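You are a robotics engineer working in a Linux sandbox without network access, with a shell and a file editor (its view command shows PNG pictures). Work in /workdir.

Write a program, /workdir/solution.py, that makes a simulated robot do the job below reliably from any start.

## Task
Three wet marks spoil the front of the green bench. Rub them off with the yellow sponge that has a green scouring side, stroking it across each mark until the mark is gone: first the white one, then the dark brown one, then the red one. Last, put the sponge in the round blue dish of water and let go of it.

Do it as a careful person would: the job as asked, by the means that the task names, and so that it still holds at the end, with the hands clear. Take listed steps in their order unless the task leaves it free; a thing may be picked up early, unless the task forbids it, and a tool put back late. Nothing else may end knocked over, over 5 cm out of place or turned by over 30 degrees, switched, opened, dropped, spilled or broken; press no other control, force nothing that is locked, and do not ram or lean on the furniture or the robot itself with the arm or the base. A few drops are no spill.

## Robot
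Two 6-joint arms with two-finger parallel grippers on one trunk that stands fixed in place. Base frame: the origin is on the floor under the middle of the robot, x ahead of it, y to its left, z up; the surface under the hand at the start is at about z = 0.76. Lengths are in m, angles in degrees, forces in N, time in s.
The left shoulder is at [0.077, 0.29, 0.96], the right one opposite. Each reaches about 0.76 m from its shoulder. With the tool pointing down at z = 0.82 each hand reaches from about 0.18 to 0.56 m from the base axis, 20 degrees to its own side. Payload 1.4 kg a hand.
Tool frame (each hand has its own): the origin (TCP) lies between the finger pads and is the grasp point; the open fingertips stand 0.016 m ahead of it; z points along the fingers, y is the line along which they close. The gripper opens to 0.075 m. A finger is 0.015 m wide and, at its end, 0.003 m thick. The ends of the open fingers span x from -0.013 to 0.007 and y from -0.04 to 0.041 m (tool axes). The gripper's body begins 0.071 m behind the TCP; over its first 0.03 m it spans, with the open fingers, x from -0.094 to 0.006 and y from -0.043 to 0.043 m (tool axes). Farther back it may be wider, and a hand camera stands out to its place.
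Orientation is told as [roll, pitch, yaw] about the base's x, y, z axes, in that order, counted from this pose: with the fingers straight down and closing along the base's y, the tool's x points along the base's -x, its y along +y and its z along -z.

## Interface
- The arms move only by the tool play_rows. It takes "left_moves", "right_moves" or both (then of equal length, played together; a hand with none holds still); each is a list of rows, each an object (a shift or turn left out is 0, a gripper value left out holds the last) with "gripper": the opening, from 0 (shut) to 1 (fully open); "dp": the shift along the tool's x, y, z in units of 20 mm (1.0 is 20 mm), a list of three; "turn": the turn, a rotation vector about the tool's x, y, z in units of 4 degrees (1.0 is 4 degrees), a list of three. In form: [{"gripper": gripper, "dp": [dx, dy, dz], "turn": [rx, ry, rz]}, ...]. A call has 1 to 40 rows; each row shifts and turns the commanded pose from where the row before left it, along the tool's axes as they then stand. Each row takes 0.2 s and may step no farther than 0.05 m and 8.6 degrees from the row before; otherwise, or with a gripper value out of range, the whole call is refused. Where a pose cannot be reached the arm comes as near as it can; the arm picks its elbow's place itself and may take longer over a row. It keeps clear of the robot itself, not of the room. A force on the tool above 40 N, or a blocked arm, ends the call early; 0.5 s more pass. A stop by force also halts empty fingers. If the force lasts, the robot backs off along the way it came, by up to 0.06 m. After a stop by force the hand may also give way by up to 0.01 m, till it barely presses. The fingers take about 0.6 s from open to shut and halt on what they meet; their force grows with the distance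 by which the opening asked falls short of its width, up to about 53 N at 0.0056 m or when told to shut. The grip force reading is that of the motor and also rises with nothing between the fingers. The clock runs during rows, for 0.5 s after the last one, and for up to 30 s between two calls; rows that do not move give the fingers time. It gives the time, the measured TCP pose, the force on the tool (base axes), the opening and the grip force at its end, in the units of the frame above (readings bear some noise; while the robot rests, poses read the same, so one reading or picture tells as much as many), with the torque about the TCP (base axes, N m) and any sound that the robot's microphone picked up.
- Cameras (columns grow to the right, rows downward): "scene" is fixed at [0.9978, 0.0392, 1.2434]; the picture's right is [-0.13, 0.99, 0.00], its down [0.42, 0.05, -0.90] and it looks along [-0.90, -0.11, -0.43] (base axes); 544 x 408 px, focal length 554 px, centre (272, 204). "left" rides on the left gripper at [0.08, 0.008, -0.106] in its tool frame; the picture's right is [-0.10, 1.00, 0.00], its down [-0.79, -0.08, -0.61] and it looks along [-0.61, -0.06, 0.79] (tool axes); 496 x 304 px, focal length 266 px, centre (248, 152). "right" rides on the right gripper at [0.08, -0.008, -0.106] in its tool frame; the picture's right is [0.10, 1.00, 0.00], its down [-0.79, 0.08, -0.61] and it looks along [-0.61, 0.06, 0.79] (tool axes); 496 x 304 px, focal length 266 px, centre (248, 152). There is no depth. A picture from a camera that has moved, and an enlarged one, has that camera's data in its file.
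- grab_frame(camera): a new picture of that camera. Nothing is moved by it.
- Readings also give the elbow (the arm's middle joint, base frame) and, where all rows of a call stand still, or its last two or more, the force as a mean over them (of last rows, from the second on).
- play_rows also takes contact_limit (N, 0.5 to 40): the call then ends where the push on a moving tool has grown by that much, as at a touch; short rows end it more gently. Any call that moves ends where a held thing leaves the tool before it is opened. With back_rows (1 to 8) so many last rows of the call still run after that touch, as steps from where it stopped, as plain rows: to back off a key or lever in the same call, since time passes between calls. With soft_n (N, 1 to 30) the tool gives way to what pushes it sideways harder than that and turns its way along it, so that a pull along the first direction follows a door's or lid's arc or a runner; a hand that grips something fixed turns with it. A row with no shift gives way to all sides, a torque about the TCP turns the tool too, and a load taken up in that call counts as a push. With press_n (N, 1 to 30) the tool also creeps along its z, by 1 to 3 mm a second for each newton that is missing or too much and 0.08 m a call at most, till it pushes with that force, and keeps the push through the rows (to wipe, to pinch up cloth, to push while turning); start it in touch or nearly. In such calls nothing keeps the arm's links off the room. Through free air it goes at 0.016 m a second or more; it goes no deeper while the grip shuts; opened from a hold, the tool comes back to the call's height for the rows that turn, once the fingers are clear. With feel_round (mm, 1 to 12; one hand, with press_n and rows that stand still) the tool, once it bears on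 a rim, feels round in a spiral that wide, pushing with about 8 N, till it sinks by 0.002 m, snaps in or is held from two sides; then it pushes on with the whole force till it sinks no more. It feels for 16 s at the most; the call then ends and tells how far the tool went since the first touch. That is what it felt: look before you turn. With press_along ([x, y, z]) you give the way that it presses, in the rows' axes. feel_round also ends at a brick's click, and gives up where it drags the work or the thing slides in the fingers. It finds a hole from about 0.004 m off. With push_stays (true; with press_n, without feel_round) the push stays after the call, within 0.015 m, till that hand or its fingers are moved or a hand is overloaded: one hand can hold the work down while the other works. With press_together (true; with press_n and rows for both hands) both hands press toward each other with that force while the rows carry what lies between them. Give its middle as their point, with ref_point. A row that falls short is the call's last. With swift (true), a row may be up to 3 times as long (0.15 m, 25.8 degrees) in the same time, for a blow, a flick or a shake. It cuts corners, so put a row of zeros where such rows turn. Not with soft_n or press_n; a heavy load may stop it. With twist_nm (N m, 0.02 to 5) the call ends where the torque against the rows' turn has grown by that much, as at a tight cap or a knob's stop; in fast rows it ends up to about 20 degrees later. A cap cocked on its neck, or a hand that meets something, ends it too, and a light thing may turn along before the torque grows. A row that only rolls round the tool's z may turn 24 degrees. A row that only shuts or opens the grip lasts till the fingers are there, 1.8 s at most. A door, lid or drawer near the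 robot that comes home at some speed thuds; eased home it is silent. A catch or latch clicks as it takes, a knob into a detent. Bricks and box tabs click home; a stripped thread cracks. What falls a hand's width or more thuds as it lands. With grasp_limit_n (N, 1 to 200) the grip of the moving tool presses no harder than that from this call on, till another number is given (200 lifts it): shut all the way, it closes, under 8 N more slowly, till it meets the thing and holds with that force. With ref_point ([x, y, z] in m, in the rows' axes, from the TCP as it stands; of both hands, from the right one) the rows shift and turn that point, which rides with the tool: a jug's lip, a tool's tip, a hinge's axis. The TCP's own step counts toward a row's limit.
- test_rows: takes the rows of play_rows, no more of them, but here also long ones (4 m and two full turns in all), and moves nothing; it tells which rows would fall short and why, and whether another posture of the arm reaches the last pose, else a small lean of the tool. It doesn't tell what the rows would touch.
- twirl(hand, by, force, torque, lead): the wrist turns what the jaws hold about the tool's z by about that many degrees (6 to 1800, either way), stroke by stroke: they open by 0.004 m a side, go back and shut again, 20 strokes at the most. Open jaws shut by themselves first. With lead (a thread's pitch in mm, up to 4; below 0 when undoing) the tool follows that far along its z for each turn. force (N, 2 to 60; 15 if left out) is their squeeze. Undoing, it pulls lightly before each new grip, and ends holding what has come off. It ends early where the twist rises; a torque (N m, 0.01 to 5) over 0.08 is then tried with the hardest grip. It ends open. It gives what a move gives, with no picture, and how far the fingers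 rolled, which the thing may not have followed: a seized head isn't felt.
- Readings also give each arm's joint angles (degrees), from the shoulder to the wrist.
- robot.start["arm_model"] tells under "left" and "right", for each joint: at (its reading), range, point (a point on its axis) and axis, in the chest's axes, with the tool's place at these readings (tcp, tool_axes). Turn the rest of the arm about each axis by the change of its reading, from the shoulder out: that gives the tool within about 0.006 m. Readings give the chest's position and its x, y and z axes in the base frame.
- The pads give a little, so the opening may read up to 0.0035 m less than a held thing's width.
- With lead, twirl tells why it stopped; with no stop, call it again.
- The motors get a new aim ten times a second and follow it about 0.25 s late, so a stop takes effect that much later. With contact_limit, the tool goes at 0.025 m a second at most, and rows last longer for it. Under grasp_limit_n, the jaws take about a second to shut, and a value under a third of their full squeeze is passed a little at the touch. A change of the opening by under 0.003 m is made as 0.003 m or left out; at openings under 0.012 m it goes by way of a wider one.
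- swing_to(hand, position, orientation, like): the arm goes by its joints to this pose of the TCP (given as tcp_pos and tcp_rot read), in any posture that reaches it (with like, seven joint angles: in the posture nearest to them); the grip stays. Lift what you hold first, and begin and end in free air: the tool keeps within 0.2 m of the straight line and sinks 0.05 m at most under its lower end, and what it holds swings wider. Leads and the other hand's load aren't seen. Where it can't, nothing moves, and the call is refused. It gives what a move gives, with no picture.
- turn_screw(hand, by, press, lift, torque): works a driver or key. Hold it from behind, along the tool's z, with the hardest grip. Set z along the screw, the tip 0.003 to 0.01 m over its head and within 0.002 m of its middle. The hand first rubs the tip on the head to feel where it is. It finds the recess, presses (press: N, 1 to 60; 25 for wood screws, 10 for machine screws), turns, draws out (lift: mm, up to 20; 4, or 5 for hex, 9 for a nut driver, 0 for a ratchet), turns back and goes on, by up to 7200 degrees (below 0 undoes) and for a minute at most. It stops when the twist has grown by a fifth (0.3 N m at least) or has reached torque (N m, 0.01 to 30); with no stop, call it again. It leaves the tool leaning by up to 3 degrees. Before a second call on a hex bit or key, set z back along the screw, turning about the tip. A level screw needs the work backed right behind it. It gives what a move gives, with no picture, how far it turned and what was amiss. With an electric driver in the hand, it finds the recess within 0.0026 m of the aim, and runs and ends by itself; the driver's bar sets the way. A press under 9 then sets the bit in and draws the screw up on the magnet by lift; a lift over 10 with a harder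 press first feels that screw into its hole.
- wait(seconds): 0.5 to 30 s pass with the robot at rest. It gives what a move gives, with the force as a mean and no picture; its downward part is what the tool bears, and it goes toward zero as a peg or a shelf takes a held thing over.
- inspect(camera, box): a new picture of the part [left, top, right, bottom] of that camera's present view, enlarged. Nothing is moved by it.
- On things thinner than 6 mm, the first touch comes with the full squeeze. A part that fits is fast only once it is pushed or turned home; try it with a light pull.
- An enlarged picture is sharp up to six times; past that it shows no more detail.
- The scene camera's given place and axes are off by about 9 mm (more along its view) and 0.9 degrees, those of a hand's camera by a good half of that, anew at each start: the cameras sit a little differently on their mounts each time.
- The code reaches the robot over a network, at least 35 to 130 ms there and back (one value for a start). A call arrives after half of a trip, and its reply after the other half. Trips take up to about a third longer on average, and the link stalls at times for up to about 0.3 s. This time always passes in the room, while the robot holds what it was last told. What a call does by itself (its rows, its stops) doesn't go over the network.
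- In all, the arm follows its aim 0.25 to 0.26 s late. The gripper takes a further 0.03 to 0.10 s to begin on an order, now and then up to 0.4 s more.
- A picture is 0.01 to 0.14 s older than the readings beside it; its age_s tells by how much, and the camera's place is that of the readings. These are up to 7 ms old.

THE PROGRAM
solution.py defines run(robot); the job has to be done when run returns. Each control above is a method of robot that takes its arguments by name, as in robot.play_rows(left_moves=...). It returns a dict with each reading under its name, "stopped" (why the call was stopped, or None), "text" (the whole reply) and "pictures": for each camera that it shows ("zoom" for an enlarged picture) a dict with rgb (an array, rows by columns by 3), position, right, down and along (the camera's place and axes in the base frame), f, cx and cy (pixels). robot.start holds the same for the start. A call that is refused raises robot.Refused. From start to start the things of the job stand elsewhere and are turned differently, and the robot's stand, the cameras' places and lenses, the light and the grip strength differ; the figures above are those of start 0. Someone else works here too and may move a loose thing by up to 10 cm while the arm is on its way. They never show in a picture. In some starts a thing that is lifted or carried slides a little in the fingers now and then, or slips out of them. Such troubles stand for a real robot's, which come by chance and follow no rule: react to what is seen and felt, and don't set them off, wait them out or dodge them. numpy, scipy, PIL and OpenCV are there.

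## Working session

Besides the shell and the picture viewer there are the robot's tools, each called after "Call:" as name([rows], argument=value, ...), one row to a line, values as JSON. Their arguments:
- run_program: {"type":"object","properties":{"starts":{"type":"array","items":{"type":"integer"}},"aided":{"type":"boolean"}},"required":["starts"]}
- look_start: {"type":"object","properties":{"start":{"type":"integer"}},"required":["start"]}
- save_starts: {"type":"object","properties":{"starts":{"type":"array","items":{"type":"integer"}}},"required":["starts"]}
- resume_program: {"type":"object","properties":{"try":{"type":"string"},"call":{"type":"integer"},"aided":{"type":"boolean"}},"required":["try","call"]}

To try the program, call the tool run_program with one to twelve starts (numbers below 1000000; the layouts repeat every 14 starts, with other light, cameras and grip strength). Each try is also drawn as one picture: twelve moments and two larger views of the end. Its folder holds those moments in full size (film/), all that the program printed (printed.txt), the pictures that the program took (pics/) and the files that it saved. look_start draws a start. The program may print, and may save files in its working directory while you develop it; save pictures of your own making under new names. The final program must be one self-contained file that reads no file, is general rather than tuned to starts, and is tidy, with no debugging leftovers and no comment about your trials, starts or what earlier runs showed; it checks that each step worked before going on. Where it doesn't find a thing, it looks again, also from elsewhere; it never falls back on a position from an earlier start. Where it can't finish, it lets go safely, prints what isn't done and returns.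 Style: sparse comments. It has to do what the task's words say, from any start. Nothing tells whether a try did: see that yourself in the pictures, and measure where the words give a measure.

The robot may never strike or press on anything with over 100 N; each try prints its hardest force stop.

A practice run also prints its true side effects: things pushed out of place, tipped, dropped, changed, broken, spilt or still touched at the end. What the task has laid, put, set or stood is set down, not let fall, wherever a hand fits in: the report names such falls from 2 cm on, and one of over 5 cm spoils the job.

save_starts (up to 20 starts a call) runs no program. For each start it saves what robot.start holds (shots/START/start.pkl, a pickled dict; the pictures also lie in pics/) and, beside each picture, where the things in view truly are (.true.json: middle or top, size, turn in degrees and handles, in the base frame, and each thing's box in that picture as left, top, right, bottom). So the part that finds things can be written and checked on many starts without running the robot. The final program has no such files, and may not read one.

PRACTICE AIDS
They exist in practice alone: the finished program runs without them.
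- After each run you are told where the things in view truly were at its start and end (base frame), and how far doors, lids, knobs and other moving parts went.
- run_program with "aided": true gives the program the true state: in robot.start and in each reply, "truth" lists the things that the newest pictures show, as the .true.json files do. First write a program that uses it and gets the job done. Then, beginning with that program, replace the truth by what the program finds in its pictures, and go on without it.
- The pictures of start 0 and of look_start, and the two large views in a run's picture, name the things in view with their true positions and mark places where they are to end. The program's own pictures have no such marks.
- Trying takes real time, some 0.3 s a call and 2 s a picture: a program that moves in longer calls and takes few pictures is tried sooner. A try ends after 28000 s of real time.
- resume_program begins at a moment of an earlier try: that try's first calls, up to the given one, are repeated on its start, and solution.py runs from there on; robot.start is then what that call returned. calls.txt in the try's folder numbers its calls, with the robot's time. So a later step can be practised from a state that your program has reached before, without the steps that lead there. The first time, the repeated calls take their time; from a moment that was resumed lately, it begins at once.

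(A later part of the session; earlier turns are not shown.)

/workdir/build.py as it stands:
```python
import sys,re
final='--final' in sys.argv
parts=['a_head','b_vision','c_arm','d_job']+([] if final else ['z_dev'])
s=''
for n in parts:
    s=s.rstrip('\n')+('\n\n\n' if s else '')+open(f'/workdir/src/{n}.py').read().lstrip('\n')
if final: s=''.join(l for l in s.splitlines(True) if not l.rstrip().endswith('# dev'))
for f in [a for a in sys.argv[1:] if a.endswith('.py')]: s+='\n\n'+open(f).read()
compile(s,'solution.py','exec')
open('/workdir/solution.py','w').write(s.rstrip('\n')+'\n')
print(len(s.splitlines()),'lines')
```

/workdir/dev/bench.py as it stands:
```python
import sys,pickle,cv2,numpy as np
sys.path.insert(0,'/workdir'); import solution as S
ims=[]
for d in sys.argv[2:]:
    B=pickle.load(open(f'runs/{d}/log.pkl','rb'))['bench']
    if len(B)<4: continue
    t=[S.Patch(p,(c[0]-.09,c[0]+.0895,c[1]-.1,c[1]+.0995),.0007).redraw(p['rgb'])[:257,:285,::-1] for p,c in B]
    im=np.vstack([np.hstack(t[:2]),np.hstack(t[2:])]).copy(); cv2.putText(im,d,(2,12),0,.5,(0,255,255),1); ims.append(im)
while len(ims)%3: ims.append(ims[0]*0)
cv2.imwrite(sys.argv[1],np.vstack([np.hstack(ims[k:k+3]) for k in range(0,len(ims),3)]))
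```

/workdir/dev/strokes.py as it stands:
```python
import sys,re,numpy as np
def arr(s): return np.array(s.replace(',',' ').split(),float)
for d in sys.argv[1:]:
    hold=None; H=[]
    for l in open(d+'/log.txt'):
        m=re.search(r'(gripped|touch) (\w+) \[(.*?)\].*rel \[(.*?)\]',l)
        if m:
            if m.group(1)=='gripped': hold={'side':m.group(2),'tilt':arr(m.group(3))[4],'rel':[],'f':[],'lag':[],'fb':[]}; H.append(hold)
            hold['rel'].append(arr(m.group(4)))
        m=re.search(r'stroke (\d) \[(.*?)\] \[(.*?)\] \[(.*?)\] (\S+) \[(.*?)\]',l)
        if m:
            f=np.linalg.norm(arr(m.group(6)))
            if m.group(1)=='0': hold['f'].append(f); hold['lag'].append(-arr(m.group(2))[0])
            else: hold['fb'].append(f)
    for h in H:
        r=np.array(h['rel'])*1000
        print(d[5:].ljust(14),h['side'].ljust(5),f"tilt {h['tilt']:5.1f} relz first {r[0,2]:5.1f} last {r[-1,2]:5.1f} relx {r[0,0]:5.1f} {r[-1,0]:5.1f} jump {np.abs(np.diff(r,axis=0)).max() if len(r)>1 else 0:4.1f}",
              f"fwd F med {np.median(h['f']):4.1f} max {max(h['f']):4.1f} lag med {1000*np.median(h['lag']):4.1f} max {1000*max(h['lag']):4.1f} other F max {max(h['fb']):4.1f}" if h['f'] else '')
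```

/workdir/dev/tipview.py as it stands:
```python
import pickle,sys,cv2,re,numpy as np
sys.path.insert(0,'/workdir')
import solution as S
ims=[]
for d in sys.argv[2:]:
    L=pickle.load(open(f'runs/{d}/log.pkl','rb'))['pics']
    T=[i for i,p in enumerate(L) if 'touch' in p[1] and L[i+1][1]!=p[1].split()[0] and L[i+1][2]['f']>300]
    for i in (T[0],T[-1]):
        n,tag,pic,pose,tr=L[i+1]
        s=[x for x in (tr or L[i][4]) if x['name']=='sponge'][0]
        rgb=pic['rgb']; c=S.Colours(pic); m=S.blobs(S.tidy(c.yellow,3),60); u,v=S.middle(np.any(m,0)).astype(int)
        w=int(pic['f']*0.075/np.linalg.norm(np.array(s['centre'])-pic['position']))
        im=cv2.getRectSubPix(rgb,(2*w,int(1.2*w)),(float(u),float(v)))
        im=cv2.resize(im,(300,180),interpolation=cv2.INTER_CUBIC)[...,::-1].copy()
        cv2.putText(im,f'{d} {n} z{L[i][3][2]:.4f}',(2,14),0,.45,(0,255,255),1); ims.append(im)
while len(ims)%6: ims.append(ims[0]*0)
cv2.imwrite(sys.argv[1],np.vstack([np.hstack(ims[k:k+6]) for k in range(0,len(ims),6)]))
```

View /tmp/pat.png

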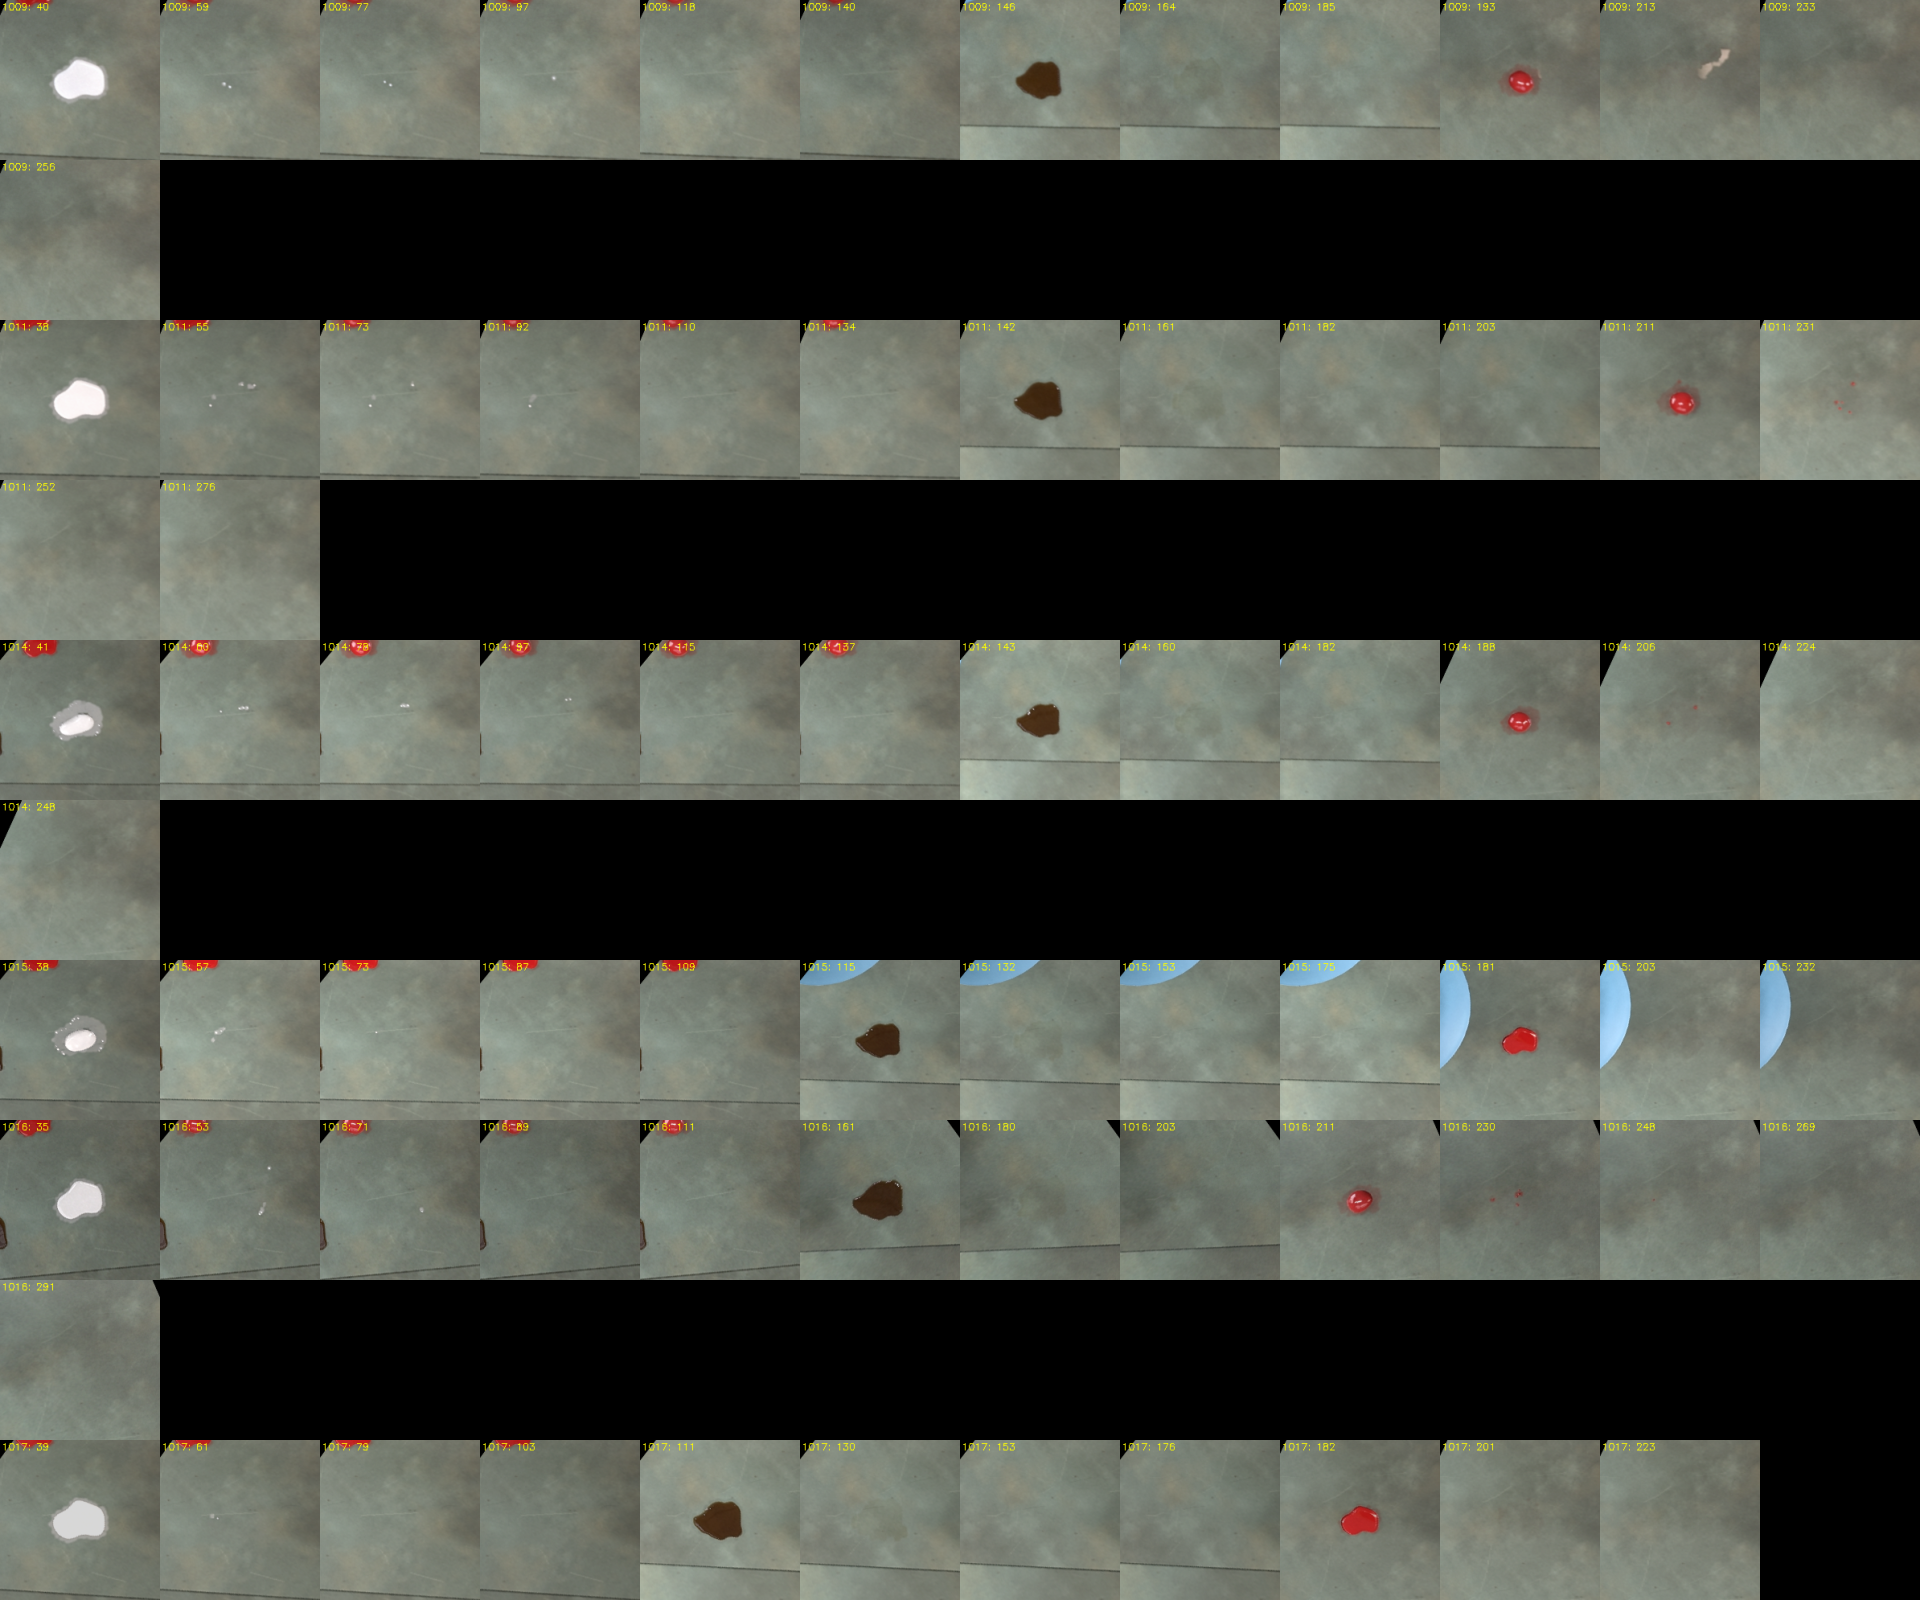

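View /tmp/pat2.png

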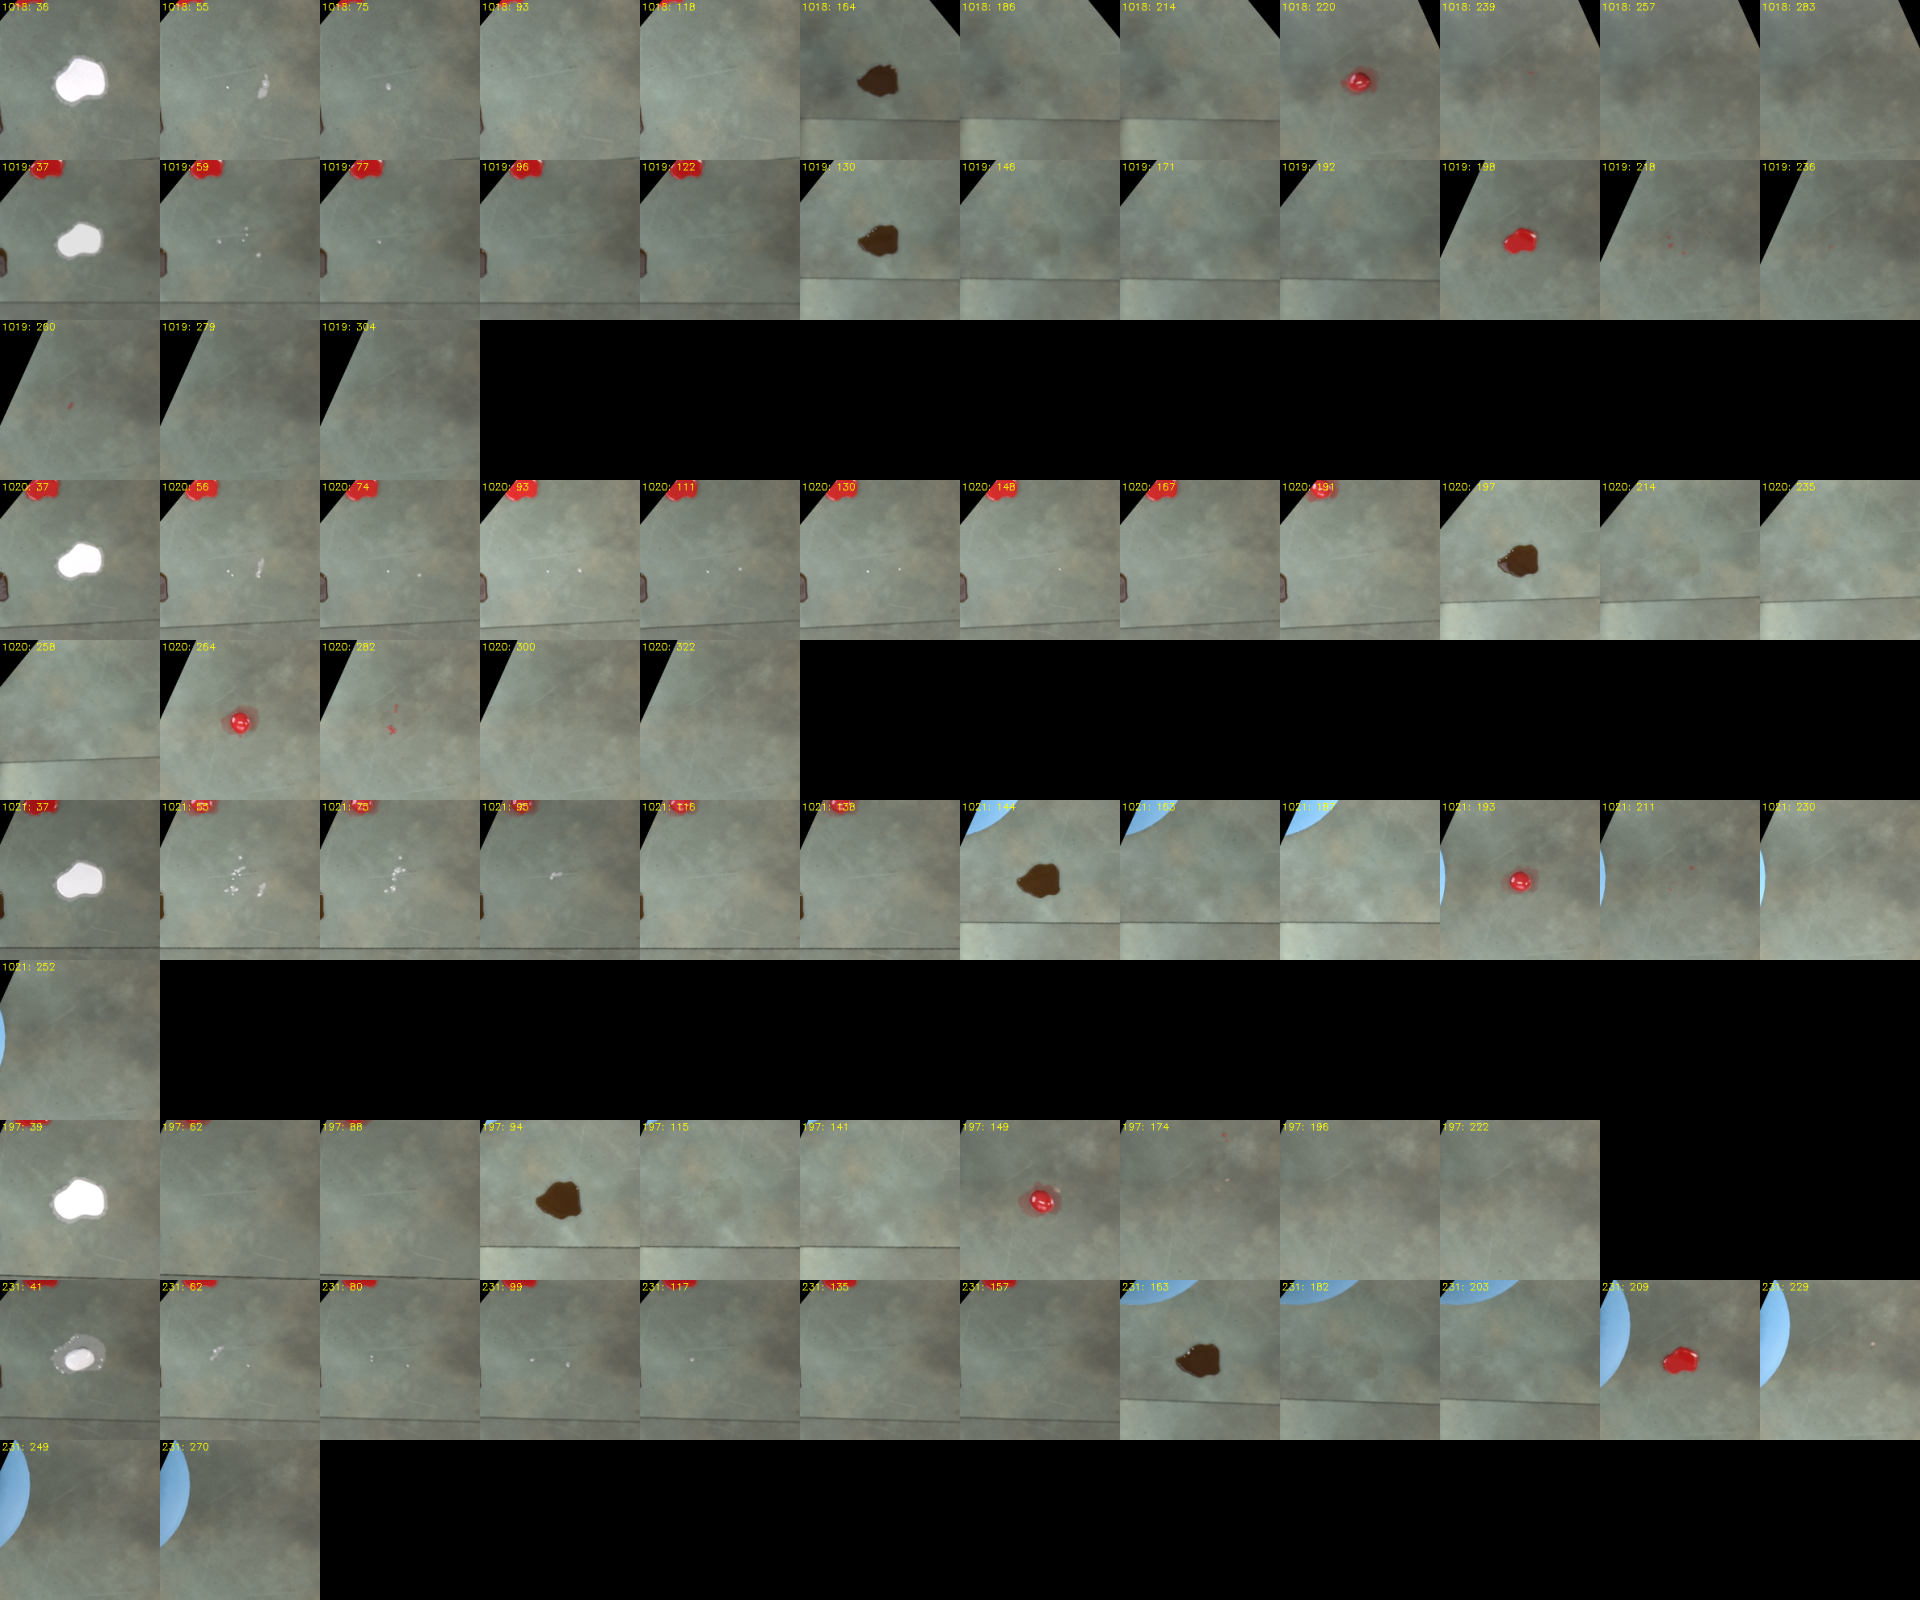

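```bash
cd /workdir && python dev/bench.py /tmp/b1.png $(cd runs; ls -d 039_* | head -6); python dev/bench.py /tmp/b2.png $(cd runs; ls -d 039_* | tail -6); grep -h -E "in dish|left behind" runs/039_*/log.txt | cut -d' ' -f3- | cut -c1-40 | sort | tr '\n' ';'; echo; grep -h "held fit" runs/039_*/log.txt | awk '{print $NF}' | sort -n | head -5 | tr '\n' ' '
```

```text
in dish 0.31987194145895265 None;in dish 0.3382841508696502 None;in dish 0.34761644210382325 None;in dish 0.359111762211342 None;in dish 0.36137230987134594 None;in dish 0.3849090067859346 None;in dish 0.386393871278499 None;in dish 0.3969377251672671 None;in dish 0.4085680644869124 None;in dish 0.41384594582413126 None;in dish 0.42354557135894366 None;in dish 0.4393328196528124 None;left behind -0.017324643;left behind -0.01926272;left behind 0.031408507;left behind 0.0496878;left behind 0.08876954;left behind 0.09349592;left behind 0.095840685;left behind 0.120205946;left behind 0.12393595;left behind 0.13102777;left behind 0.15323356;left behind 0.15797538;left behind 0.17793784;left behind 0.18028167;left behind 0.19941449;left behind 0.20975442;left behind 0.25083423;
0.66 0.66 0.66 0.66 0.67 
```

View /tmp/b1.png

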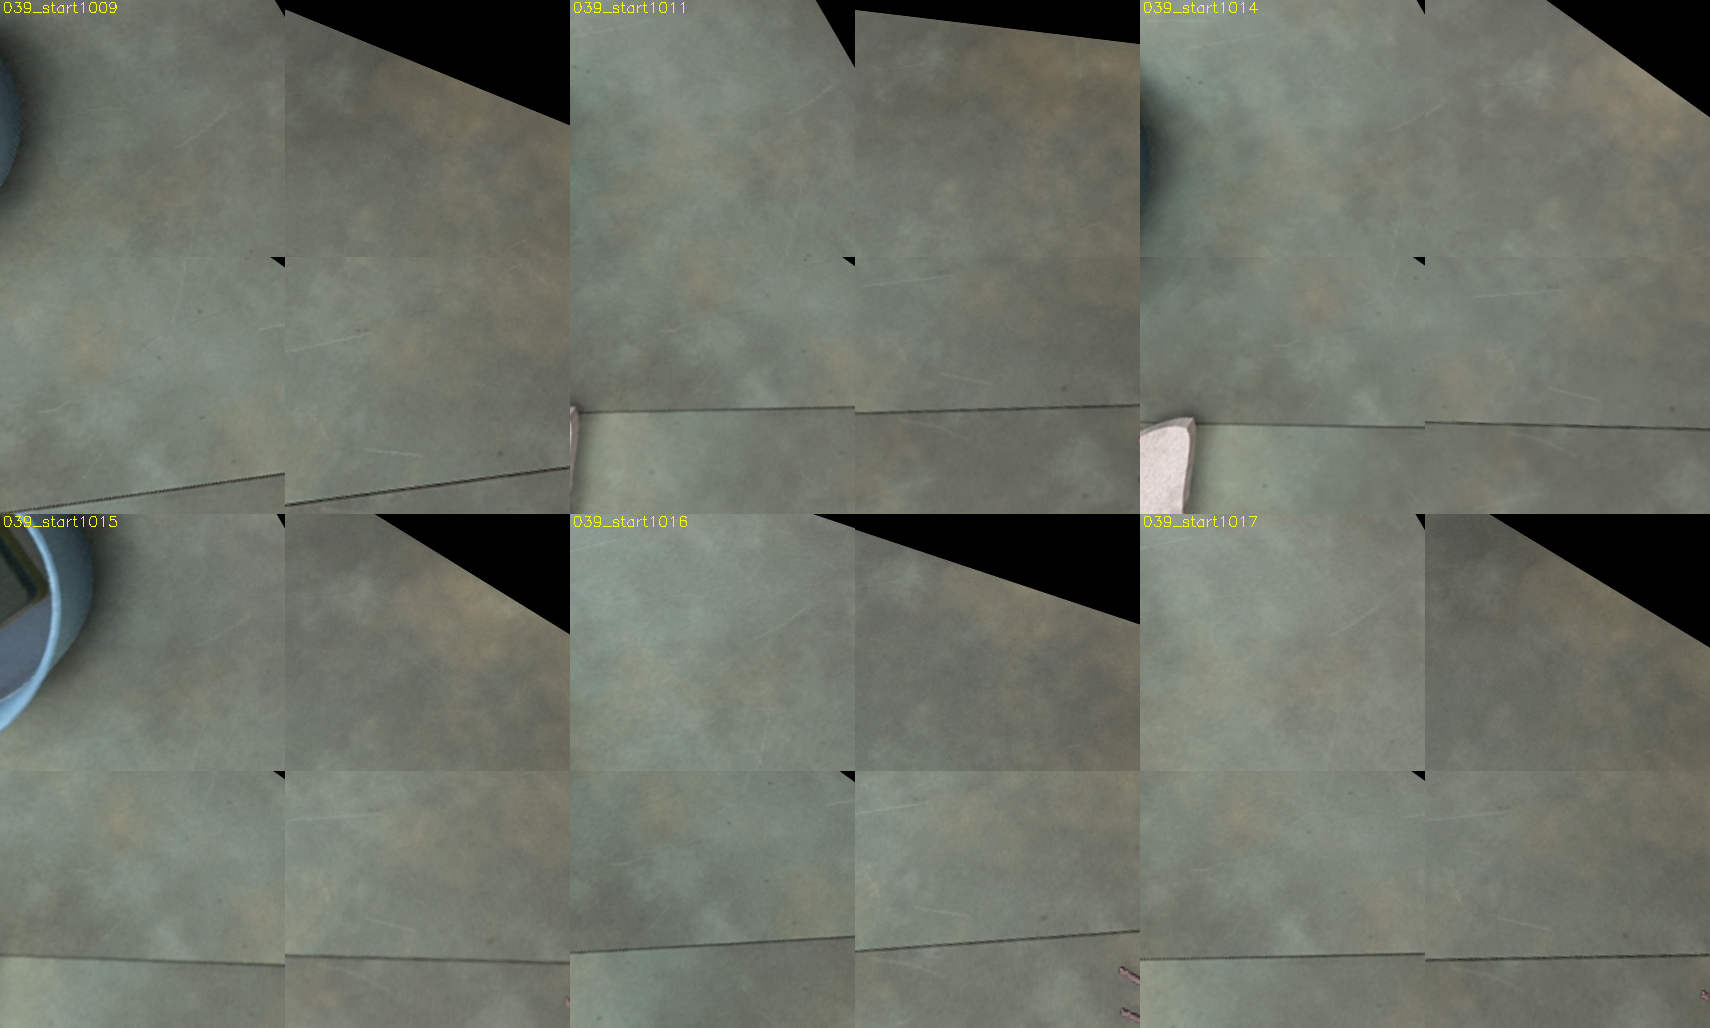

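```bash
cd /workdir && cat > dev/plan1.py <<'EOF'
PLAN = {5: ["across", "before white 1"], 1: ["edge white 4", "dish"], 3: ["slide white", "before red 2"],
        8: ["sponge far", "before brown 3"], 2: ["edge brown 1", "slide red"], 13: ["sponge near", "before dish 1"]}
EOF
python build.py dev/plan1.py dev/inject.py
```

```text
1466 lines
```

Call:
run_program(starts=[239,240,241,243,246,251], aided=true)

```text
start 239: the program ran to its end; ended at 421 s after 381 calls; force stops 1, the hardest at 41 N; side effects: none; picture: runs/040_start239/film.png
truly, at the start (base frame, m): sponge middle [0.448, 0.219, 0.776]; blue water dish middle [0.351, -0.161, 0.787], turned 25.0 degrees
truly, at the end (base frame, m): sponge middle [0.361, -0.158, 0.78]; blue water dish middle [0.352, -0.163, 0.787], turned 25.0 degrees
inject edge white 4
setback: the sponge is not in the hand
done: white
done: brown
done: red
inject dish
setback: the dish has moved
done: dish

start 240: the program ran to its end; ended at 404 s after 359 calls; force stops 0; side effects: none; picture: runs/040_start240/film.png
truly, at the start (base frame, m): sponge middle [0.341, 0.137, 0.776]; blue water dish middle [0.585, -0.218, 0.787], turned 24.0 degrees; steel strip middle [0.418, 0.341, 0.761], turned 102.0 degrees; steel strip middle [0.396, 0.374, 0.761], turned 94.0 degrees; steel strip middle [0.431, 0.36, 0.761], turned 109.0 degrees; steel strip middle [0.38, 0.398, 0.761], turned 81.0 degrees; steel strip middle [0.451, 0.386, 0.761], turned 115.0 degrees
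truly, at the end (base frame, m): sponge middle [0.588, -0.205, 0.78]; blue water dish middle [0.589, -0.218, 0.787], turned 24.0 degrees; steel strip middle [0.431, 0.36, 0.761], turned 109.0 degrees; steel strip middle [0.451, 0.386, 0.761], turned 115.0 degrees; steel strip middle [0.433, 0.471, 0.761], turned 56.0 degrees; steel strip middle [0.485, 0.473, 0.761], turned 40.0 degrees; perforated coating rack middle [0.079, 0.693, 1.189], turned -43.0 degrees; steel strip middle [0.502, 0.452, 0.761], turned 39.0 degrees; steel strip middle [0.427, 0.614, 0.78], turned 17.0 degrees; steel strip middle [0.523, 0.391, 0.761], turned 37.0 degrees; steel strip middle [0.535, 0.43, 0.761], turned 23.0 degrees; steel strip middle [0.541, 0.455, 0.761], turned 27.0 degrees; steel strip middle [0.538, 0.514, 0.761], turned -3.0 degrees
done: white
inject edge brown 1
setback: the sponge is not in the hand
done: brown
inject slide red
done: red
done: dish

start 241: the program ran to its end; ended at 458 s after 395 calls; force stops 1, the hardest at 40 N; side effects: none; picture: runs/040_start241/film.png
truly, at the start (base frame, m): sponge middle [0.445, 0.256, 0.776]; blue water dish middle [0.395, -0.204, 0.787], turned 124.0 degrees
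truly, at the end (base frame, m): sponge middle [0.403, -0.202, 0.78]; blue water dish middle [0.397, -0.206, 0.787], turned 124.0 degrees
inject slide white
done: white
done: brown
inject before red 2
setback: the sponge is not in the hand
done: red
done: dish

start 243: the program ran to its end; ended at 457 s after 411 calls; force stops 0; side effects: none; picture: runs/040_start243/film.png
truly, at the start (base frame, m): sponge middle [0.511, 0.193, 0.776]; blue water dish middle [0.465, -0.211, 0.787], turned 89.0 degrees
truly, at the end (base frame, m): sponge middle [0.462, -0.205, 0.78]; blue water dish middle [0.466, -0.211, 0.787], turned 89.0 degrees
inject across
setback: the sponge lay badly for taking
inject before white 1
setback: the sponge is not in the hand
done: white
done: brown
done: red
done: dish

start 246: the program ran to its end; ended at 503 s after 456 calls; force stops 0; side effects: none; picture: runs/040_start246/film.png
truly, at the start (base frame, m): sponge middle [0.56, 0.167, 0.776]; blue water dish middle [0.501, -0.302, 0.787], turned 63.0 degrees
truly, at the end (base frame, m): sponge middle [0.511, -0.294, 0.78]; blue water dish middle [0.504, -0.302, 0.787], turned 62.0 degrees
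inject sponge far
setback: the sponge has moved
done: white
inject before brown 3
setback: the sponge is not in the hand
done: brown
done: red
done: dish

start 251: the program ran to its end; ended at 483 s after 391 calls; force stops 0; side effects: none; picture: runs/040_start251/film.png
truly, at the start (base frame, m): sponge middle [0.462, 0.195, 0.776]; blue water dish middle [0.373, -0.158, 0.787], turned -7.0 degrees
truly, at the end (base frame, m): sponge middle [0.376, -0.163, 0.78]; blue water dish middle [0.373, -0.158, 0.787], turned -7.0 degrees
inject sponge near
done: white
done: brown
done: red
inject before dish 1
setback: the sponge is not in the hand
done: dish
```

```bash
cd /workdir && for s in 239 241; do echo == $s; grep -E "gripped|pick|INJECT" runs/040_start$s/log.txt | cut -c1-200; grep -v -E "lowering|held fit|miss" runs/040_start$s/log.txt | grep -B5 -A3 "passed its limit" | cut -c1-235; done; python dev/strokes.py runs/040_*; python dev/tipview.py /tmp/t.png $(cd runs; ls -d 040_*)
```

```text
== 239
[14 14.5] pick left flat [0.4738 0.2126 0.7755] 24.95520408013782 0.05 [  0.4738   0.2126   0.7865   0.     -40.      24.9552]
[28 27.1] gripped left [  0.4452   0.2103   0.8043 -10.2    -43.3     31.8   ] err [ 0.0003 -0.0008  0.0032] 0.0321 8.9 sponge [0.449, 0.22, 0.777] zs [0.764 0.765 0.766 0.765] rel [ 0.0083  0.0062 -0
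[59 60.7] INJECT edge white 4
[77 84.7] pick left flat [0.5125 0.1513 0.7755] 141.64687526495666 0.05 [  0.5125   0.1513   0.7865   0.     -40.     -38.3531]
[93 98.0] gripped left [  0.4836   0.1562   0.8023  -0.3    -43.7    -38.6   ] err [ 0.0004  0.0016 -0.0014] 0.0321 10.0 sponge [0.49, 0.162, 0.777] zs [0.765 0.765 0.766 0.765] rel [ 0.0014  0.0085 -
[329 362.8] INJECT dish
[243 270.3] stroke 2 [0.     0.0006 0.0218] [ 0.2   -0.3    0.161] [-0.0398  0.0011 -0.003   0.49    9.      0.    ] 11.1 [3.2, -3.6, 2.2] True
[245 273.6] stroke 0 [-0.0124  0.0017  0.017 ] [0.3   2.8   0.261] [-0.0044 -0.0005  0.013   0.28    1.37    0.    ] 12.1 [-7.6, 6.2, 8.3] True
[248 276.4] remains [(41, array([-0.0186,  0.0367])), (41, array([0.008, 0.025])), (34, array([-0.0485,  0.0013]))] 2008 False
[261 286.3] touch left [  0.4015   0.057    0.7942  -0.1    -47.3    -39.5   ] err [ 0.0065 -0.0055  0.0174] 0.0319 13.4 sponge [0.411, 0.07, 0.775] zs [0.776 0.765 0.764 0.778] rel [-0.0009  0.0161 -0.0192] dish-sponge [-0.06  -0.231]
[264 290.7] stroke 2 [0.0052 0.0006 0.025 ] [ 0.9   -1.7   -1.039] [-0.0398  0.0007 -0.003   0.35    9.      0.    ] 11.1 [4.0, -4.0, 3.5] True
[266 294.4] STOP left stopped in row 11 (left hand): the force on the tool passed its limit at 41 N (the readings are from after the stop); the commanded pose is now the measured one [] [  0.3198   0.1199   0.7873   0.05   -34.7    -39
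[266 294.4] stroke 0 [-0.0531  0.0004  0.0202] [-0.5    9.1    1.261] [ 0.0043 -0.0017  0.0125  0.07    0.      0.    ] 11.6 [-2.6, 2.4, 8.5] False
[267 296.2] stroke 2 [-0.0006  0.0005  0.0188] [ 0.3    0.    -0.739] [-0.04    0.0003 -0.003  -0.28    9.      0.    ] 11.6 [-0.8, -0.4, 9.8] True
[269 300.0] stroke 0 [ 0.003  -0.0002  0.0216] [ 0.1   -0.6   -0.139] [ 0.0043 -0.0017  0.0205  0.07    0.      0.    ] 11.2 [-5.5, 6.1, 10.8] True
== 241
[14 15.9] pick left flat [0.4506 0.2547 0.7755] -17.824945282516 0.05 [  0.4506   0.2547   0.7865   0.     -40.     -17.8249]
[33 32.9] gripped left [  0.4549   0.2535   0.7842  -1.1    -39.4    -18.    ] err [0.0003 0.0005 0.0004] 0.0315 11.0 sponge [0.447, 0.257, 0.777] zs [0.766 0.764 0.765 0.766] rel [-0.0086  0.0009 -0.
[59 66.2] INJECT slide white
[217 244.0] INJECT before red 2
[230 260.0] pick left flat [0.3937 0.1814 0.7755] 148.69894992641218 0.05 [  0.3937   0.1814   0.7865   0.     -40.     -31.3011]
[247 275.5] gripped left [  0.405    0.1786   0.7815  -1.2    -36.5    -31.    ] err [0.0002 0.0002 0.0002] 0.0315 12.5 sponge [0.4, 0.184, 0.777] zs [0.77  0.765 0.765 0.766] rel [-0.0071  0.0021 -0.
[247 275.5] gripped left [  0.405    0.1786   0.7815  -1.2    -36.5    -31.    ] err [0.0002 0.0002 0.0002] 0.0315 12.5 sponge [0.4, 0.184, 0.777] zs [0.77  0.765 0.765 0.766] rel [-0.0071  0.0021 -0.0045] dish-sponge [-0.005 -0.388]
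[249 277.2] share [('red', 'left', 0.0, 0.0), ('dish', 'left', 0.18, 0.0)]
[250 277.2] overlap 0.75 12.0 0.0313
[263 290.4] touch left [  0.4258   0.0802   0.7769  -1.4    -38.3    -31.1   ] err [ 0.0063 -0.0045  0.0171] 0.0317 13.6 sponge [0.422, 0.086, 0.776] zs [0.77  0.764 0.764 0.77 ] rel [-0.0062  0.003  -0.0009] dish-sponge [-0.027 -0.29 
[266 295.0] stroke 2 [ 0.0064 -0.0012  0.0203] [ 0.4   -1.5    0.025] [-0.0346 -0.0007 -0.003   0.7     7.28    0.    ] 12.0 [6.4, -3.0, 1.4] True
[268 298.8] STOP left stopped in row 10 (left hand): the force on the tool passed its limit at 40 N (the readings are from after the stop); the commanded pose is now the measured one [] [  0.3466   0.1288   0.7663  -0.5    -29.22   -30
[268 298.8] stroke 0 [-0.0608 -0.001   0.0216] [ 0.    13.1   -0.375] [-0.0026 -0.0026  0.008  -0.35    0.7     0.    ] 12.4 [-2.6, 1.5, 4.3] False
[269 300.4] stroke 2 [-0.0056 -0.0008  0.0176] [ 0.4    1.5   -0.275] [-0.0391  0.0002 -0.003   0.42    8.33    0.    ] 12.4 [-2.8, 2.3, 16.4] True
[271 303.9] stroke 0 [-0.0464 -0.0016  0.0179] [ 0.     9.8   -0.475] [-0.0026 -0.0026  0.016  -0.35    0.7     0.    ] 12.4 [-19.5, 12.0, 29.1] True
040_start239   left  tilt -43.3 relz first -27.3 last -29.4 relx   8.3   3.4 jump  5.7 fwd F med 10.3 max 10.9 lag med  2.9 max  3.9 other F max  7.8
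040_start239   left  tilt -43.7 relz first -25.3 last -31.8 relx   1.4  -6.2 jump 11.2 fwd F med 11.8 max 30.3 lag med -0.8 max 53.1 other F max 11.1
040_start240   left  tilt -27.5 relz first -11.5 last -11.8 relx   0.7   2.0 jump  1.6 fwd F med  8.9 max 13.8 lag med  5.3 max 18.1 other F max  8.8
040_start240   left  tilt -27.8 relz first -14.8 last -17.5 relx  -1.4   3.3 jump  3.9 fwd F med  8.9 max 16.9 lag med  0.7 max  5.6 other F max 10.0
040_start240   right tilt -27.4 relz first -16.0 last -11.8 relx   3.1   2.7 jump  4.2 
040_start241   left  tilt -39.4 relz first  -7.2 last  -3.4 relx  -8.6  -4.3 jump  4.2 fwd F med 10.8 max 24.0 lag med  0.7 max  9.7 other F max  9.7
040_start241   left  tilt -36.5 relz first  -4.5 last  -8.0 relx  -7.1  -5.3 jump  7.7 fwd F med  8.3 max 37.3 lag med  0.8 max 60.8 other F max 19.0
040_start243   left  tilt -39.8 relz first  -9.1 last  -9.1 relx   0.3   0.3 jump  0.0 
040_start243   left  tilt -39.5 relz first -10.8 last  -9.8 relx  -1.0   0.9 jump  4.0 fwd F med 10.9 max 13.0 lag med -0.1 max  1.5 other F max 10.6
040_start243   right tilt -17.5 relz first -17.0 last -12.3 relx   0.3   1.9 jump  4.7 
040_start246   left  tilt -41.9 relz first -22.3 last -21.1 relx   2.6   8.2 jump  5.7 fwd F med 11.8 max 15.7 lag med  0.2 max  1.8 other F max 10.2
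040_start246   right tilt -40.5 relz first -17.9 last -17.9 relx   7.3   7.3 jump  0.0 
040_start246   right tilt -29.5 relz first -15.1 last -15.7 relx  -2.9  -2.1 jump  0.8 
040_start246   right tilt -35.9 relz first -13.6 last -12.4 relx  -4.6  -0.6 jump  5.2 fwd F med 13.5 max 18.7 lag med  0.2 max  4.3 other F max 13.0
040_start251   left  tilt -26.1 relz first  -9.0 last  -7.9 relx  -2.7   1.7 jump  3.7 fwd F med 12.1 max 15.7 lag med  2.6 max 13.9 other F max 13.0
040_start251   left  tilt -24.2 relz first  -7.7 last -14.3 relx   2.7   4.6 jump  6.6 
```

View /tmp/t.png

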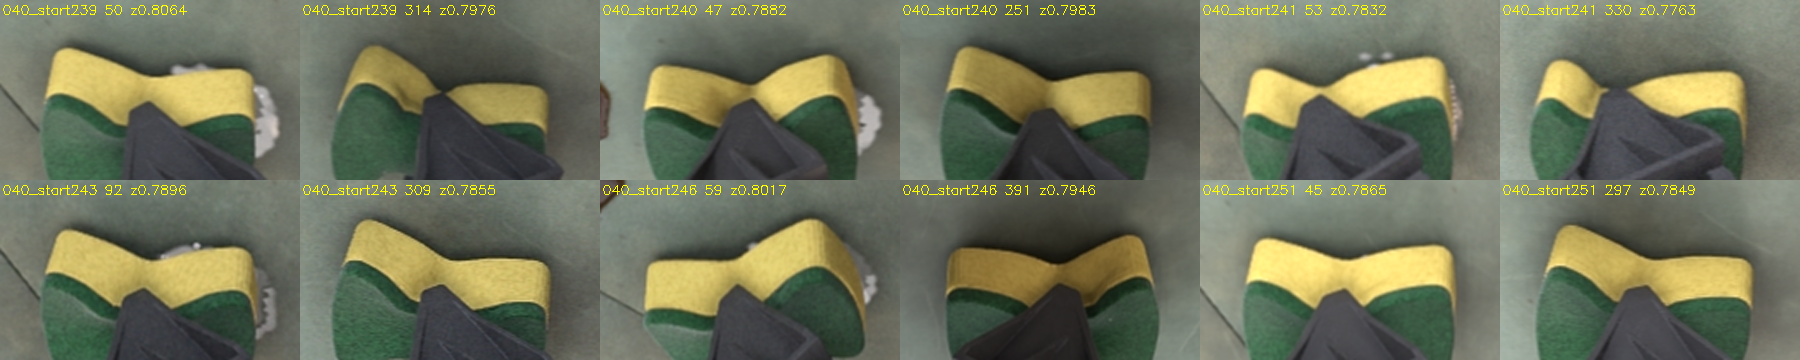

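```bash
cd /workdir && python build.py --final && grep -n -i -E "\bdev|truth|open\(|pickle" solution.py; awk 'length>110{print FILENAME":"NR": "length}' solution.py; cp solution.py final_v2.py; grep -n "#" solution.py | cut -c1-150
```

```text
1318 lines
28:# Balls (x, y, z, radius in the tool frame) round the parts of the hand that hang low
30:# Camera place and the points it looks at, for the left hand; mirrored for the right
34:# Places of the watching camera: back from, aside of and above what it watches
36:# Stages of the grasp: ahead of and above the sponge's middle
38:# Paths of the sponge, ahead and left of a spot. Its wide end comes down on the spot, since
39:# the pinched middle would push drops aside.
43:# First guess at how far the command must lead the hand in strokes ahead, left, back and right
53:# ---------------------------------------------------------------- geometry
148:# ---------------------------------------------------------------- vision
561:# ---------------------------------------------------------------- arms
662:            # The soft sponge can set off the loss alarm while it is still held
683:        # Near full stretch the arm sways unless it goes slowly
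761:# ---------------------------------------------------------------- the job
833:    # Finding things
882:    # Choosing hands and poses
953:    # Taking and leaving the sponge
1077:            # The joints' slack is taken up before opening, or a finger would swerve into the sponge
1136:    # Steering the sponge by the other hand's camera
1164:    # Wiping
1244:        # The arm is stiffer near its shoulder, so less depth gives the same push
1262:        # A hand that wedges itself against the bench strokes higher from then on
1272:    # Putting the sponge away
```

Call:
run_program(starts=[2002,2003,2004,2005,2006,2007,2008,2009,2010,2011,2012,2013])

```text
start 2002: the program ran to its end; ended at 357 s after 299 calls; force stops 0; side effects: none; picture: runs/041_start2002/film.png
truly, at the start (base frame, m): sponge middle [0.444, 0.137, 0.776]; blue water dish middle [0.368, -0.168, 0.787], turned 0.0 degrees
truly, at the end (base frame, m): sponge middle [0.365, -0.167, 0.78]; blue water dish middle [0.369, -0.169, 0.787], turned 0.0 degrees
done: white
done: brown
done: red
done: dish

start 2003: the program ran to its end; ended at 294 s after 242 calls; force stops 0; side effects: none; picture: runs/041_start2003/film.png
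truly, at the start (base frame, m): sponge middle [0.448, 0.219, 0.776]; blue water dish middle [0.351, -0.161, 0.787], turned 25.0 degrees; steel strip middle [0.636, 0.296, 0.761], turned 57.0 degrees; steel strip middle [0.659, 0.299, 0.761], turned 64.0 degrees; steel strip middle [0.692, 0.304, 0.761], turned 70.0 degrees
truly, at the end (base frame, m): sponge middle [0.35, -0.162, 0.78]; blue water dish middle [0.352, -0.163, 0.787], turned 25.0 degrees
done: white
done: brown
done: red
done: dish

start 2004: the program ran to its end; ended at 337 s after 280 calls; force stops 0; side effects: none; picture: runs/041_start2004/film.png
truly, at the start (base frame, m): sponge middle [0.342, 0.136, 0.776]; blue water dish middle [0.585, -0.218, 0.787], turned 24.0 degrees; steel strip middle [0.418, 0.341, 0.761], turned 102.0 degrees; steel strip middle [0.396, 0.374, 0.761], turned 94.0 degrees; steel strip middle [0.431, 0.36, 0.761], turned 109.0 degrees; steel strip middle [0.38, 0.398, 0.761], turned 81.0 degrees; steel strip middle [0.451, 0.386, 0.761], turned 115.0 degrees
truly, at the end (base frame, m): sponge middle [0.584, -0.214, 0.78]; blue water dish middle [0.585, -0.218, 0.787], turned 24.0 degrees; steel strip middle [0.38, 0.398, 0.761], turned 81.0 degrees; steel strip middle [0.396, 0.374, 0.761], turned 94.0 degrees; steel strip middle [0.418, 0.341, 0.761], turned 102.0 degrees; steel strip middle [0.431, 0.36, 0.761], turned 109.0 degrees; perforated coating rack middle [0.079, 0.693, 1.189], turned -43.0 degrees
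done: white
done: brown
done: red
done: dish

start 2005: the program ran to its end; ended at 315 s after 250 calls; force stops 0; side effects: none; picture: runs/041_start2005/film.png
truly, at the start (base frame, m): sponge middle [0.445, 0.256, 0.776]; blue water dish middle [0.395, -0.204, 0.787], turned 124.0 degrees
truly, at the end (base frame, m): sponge middle [0.4, -0.196, 0.78]; blue water dish middle [0.395, -0.204, 0.787], turned 124.0 degrees
done: white
done: brown
done: red
done: dish

start 2006: the program ran to its end; ended at 385 s after 317 calls; force stops 0; side effects: none; picture: runs/041_start2006/film.png
truly, at the start (base frame, m): sponge middle [0.566, 0.155, 0.776]; blue water dish middle [0.496, -0.307, 0.787], turned 79.0 degrees
truly, at the end (base frame, m): sponge middle [0.498, -0.301, 0.78]; blue water dish middle [0.501, -0.307, 0.787], turned 79.0 degrees
setback: the sponge has moved
done: white
done: brown
done: red
done: dish

start 2007: the program ran to its end; ended at 424 s after 355 calls; force stops 0; side effects: none; picture: runs/041_start2007/film.png
truly, at the start (base frame, m): sponge middle [0.511, 0.193, 0.776]; blue water dish middle [0.465, -0.211, 0.787], turned 89.0 degrees
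truly, at the end (base frame, m): sponge middle [0.468, -0.206, 0.78]; blue water dish middle [0.465, -0.211, 0.787], turned 89.0 degrees
done: white
done: brown
done: red
done: dish

start 2008: the program ran to its end; ended at 317 s after 266 calls; force stops 0; side effects: none; picture: runs/041_start2008/film.png
truly, at the start (base frame, m): sponge middle [0.486, 0.213, 0.776]; blue water dish middle [0.457, -0.235, 0.787], turned 154.0 degrees
truly, at the end (base frame, m): sponge middle [0.458, -0.229, 0.78]; blue water dish middle [0.458, -0.235, 0.787], turned 154.0 degrees
done: white
done: brown
done: red
done: dish

start 2009: the program ran to its end; ended at 373 s after 295 calls; force stops 0; side effects: none; picture: runs/041_start2009/film.png
truly, at the start (base frame, m): sponge middle [0.504, 0.185, 0.776]; blue water dish middle [0.391, -0.133, 0.787], turned -170.0 degrees
truly, at the end (base frame, m): sponge middle [0.388, -0.139, 0.78]; blue water dish middle [0.392, -0.135, 0.787], turned -170.0 degrees
done: white
done: brown
done: red
done: dish

start 2010: the program ran to its end; ended at 460 s after 364 calls; force stops 0; side effects: none; picture: runs/041_start2010/film.png
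truly, at the start (base frame, m): sponge middle [0.56, 0.167, 0.776]; blue water dish middle [0.501, -0.302, 0.787], turned 63.0 degrees
truly, at the end (base frame, m): sponge middle [0.505, -0.297, 0.78]; blue water dish middle [0.505, -0.302, 0.787], turned 62.0 degrees
done: white
done: brown
done: red
done: dish

start 2011: the program ran to its end; ended at 392 s after 343 calls; force stops 0; side effects: none; picture: runs/041_start2011/film.png
truly, at the start (base frame, m): sponge middle [0.503, 0.236, 0.776]; blue water dish middle [0.423, -0.198, 0.787], turned -51.0 degrees
truly, at the end (base frame, m): sponge middle [0.429, -0.189, 0.78]; blue water dish middle [0.424, -0.199, 0.787], turned -51.0 degrees
done: white
done: brown
done: red
done: dish

start 2012: the program ran to its end; ended at 424 s after 348 calls; force stops 0; side effects: none; picture: runs/041_start2012/film.png
truly, at the start (base frame, m): sponge middle [0.54, 0.147, 0.776]; blue water dish middle [0.472, -0.302, 0.787], turned -172.0 degrees
truly, at the end (base frame, m): sponge middle [0.476, -0.294, 0.78]; blue water dish middle [0.479, -0.302, 0.787], turned -172.0 degrees
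done: white
done: brown
done: red
done: dish

start 2013: the program ran to its end; ended at 444 s after 355 calls; force stops 0; side effects: none; picture: runs/041_start2013/film.png
truly, at the start (base frame, m): sponge middle [0.491, 0.206, 0.776]; blue water dish middle [0.467, -0.265, 0.787], turned -16.0 degrees
truly, at the end (base frame, m): sponge middle [0.465, -0.264, 0.78]; blue water dish middle [0.467, -0.265, 0.787], turned -16.0 degrees
done: white
done: brown
done: red
done: dish
```

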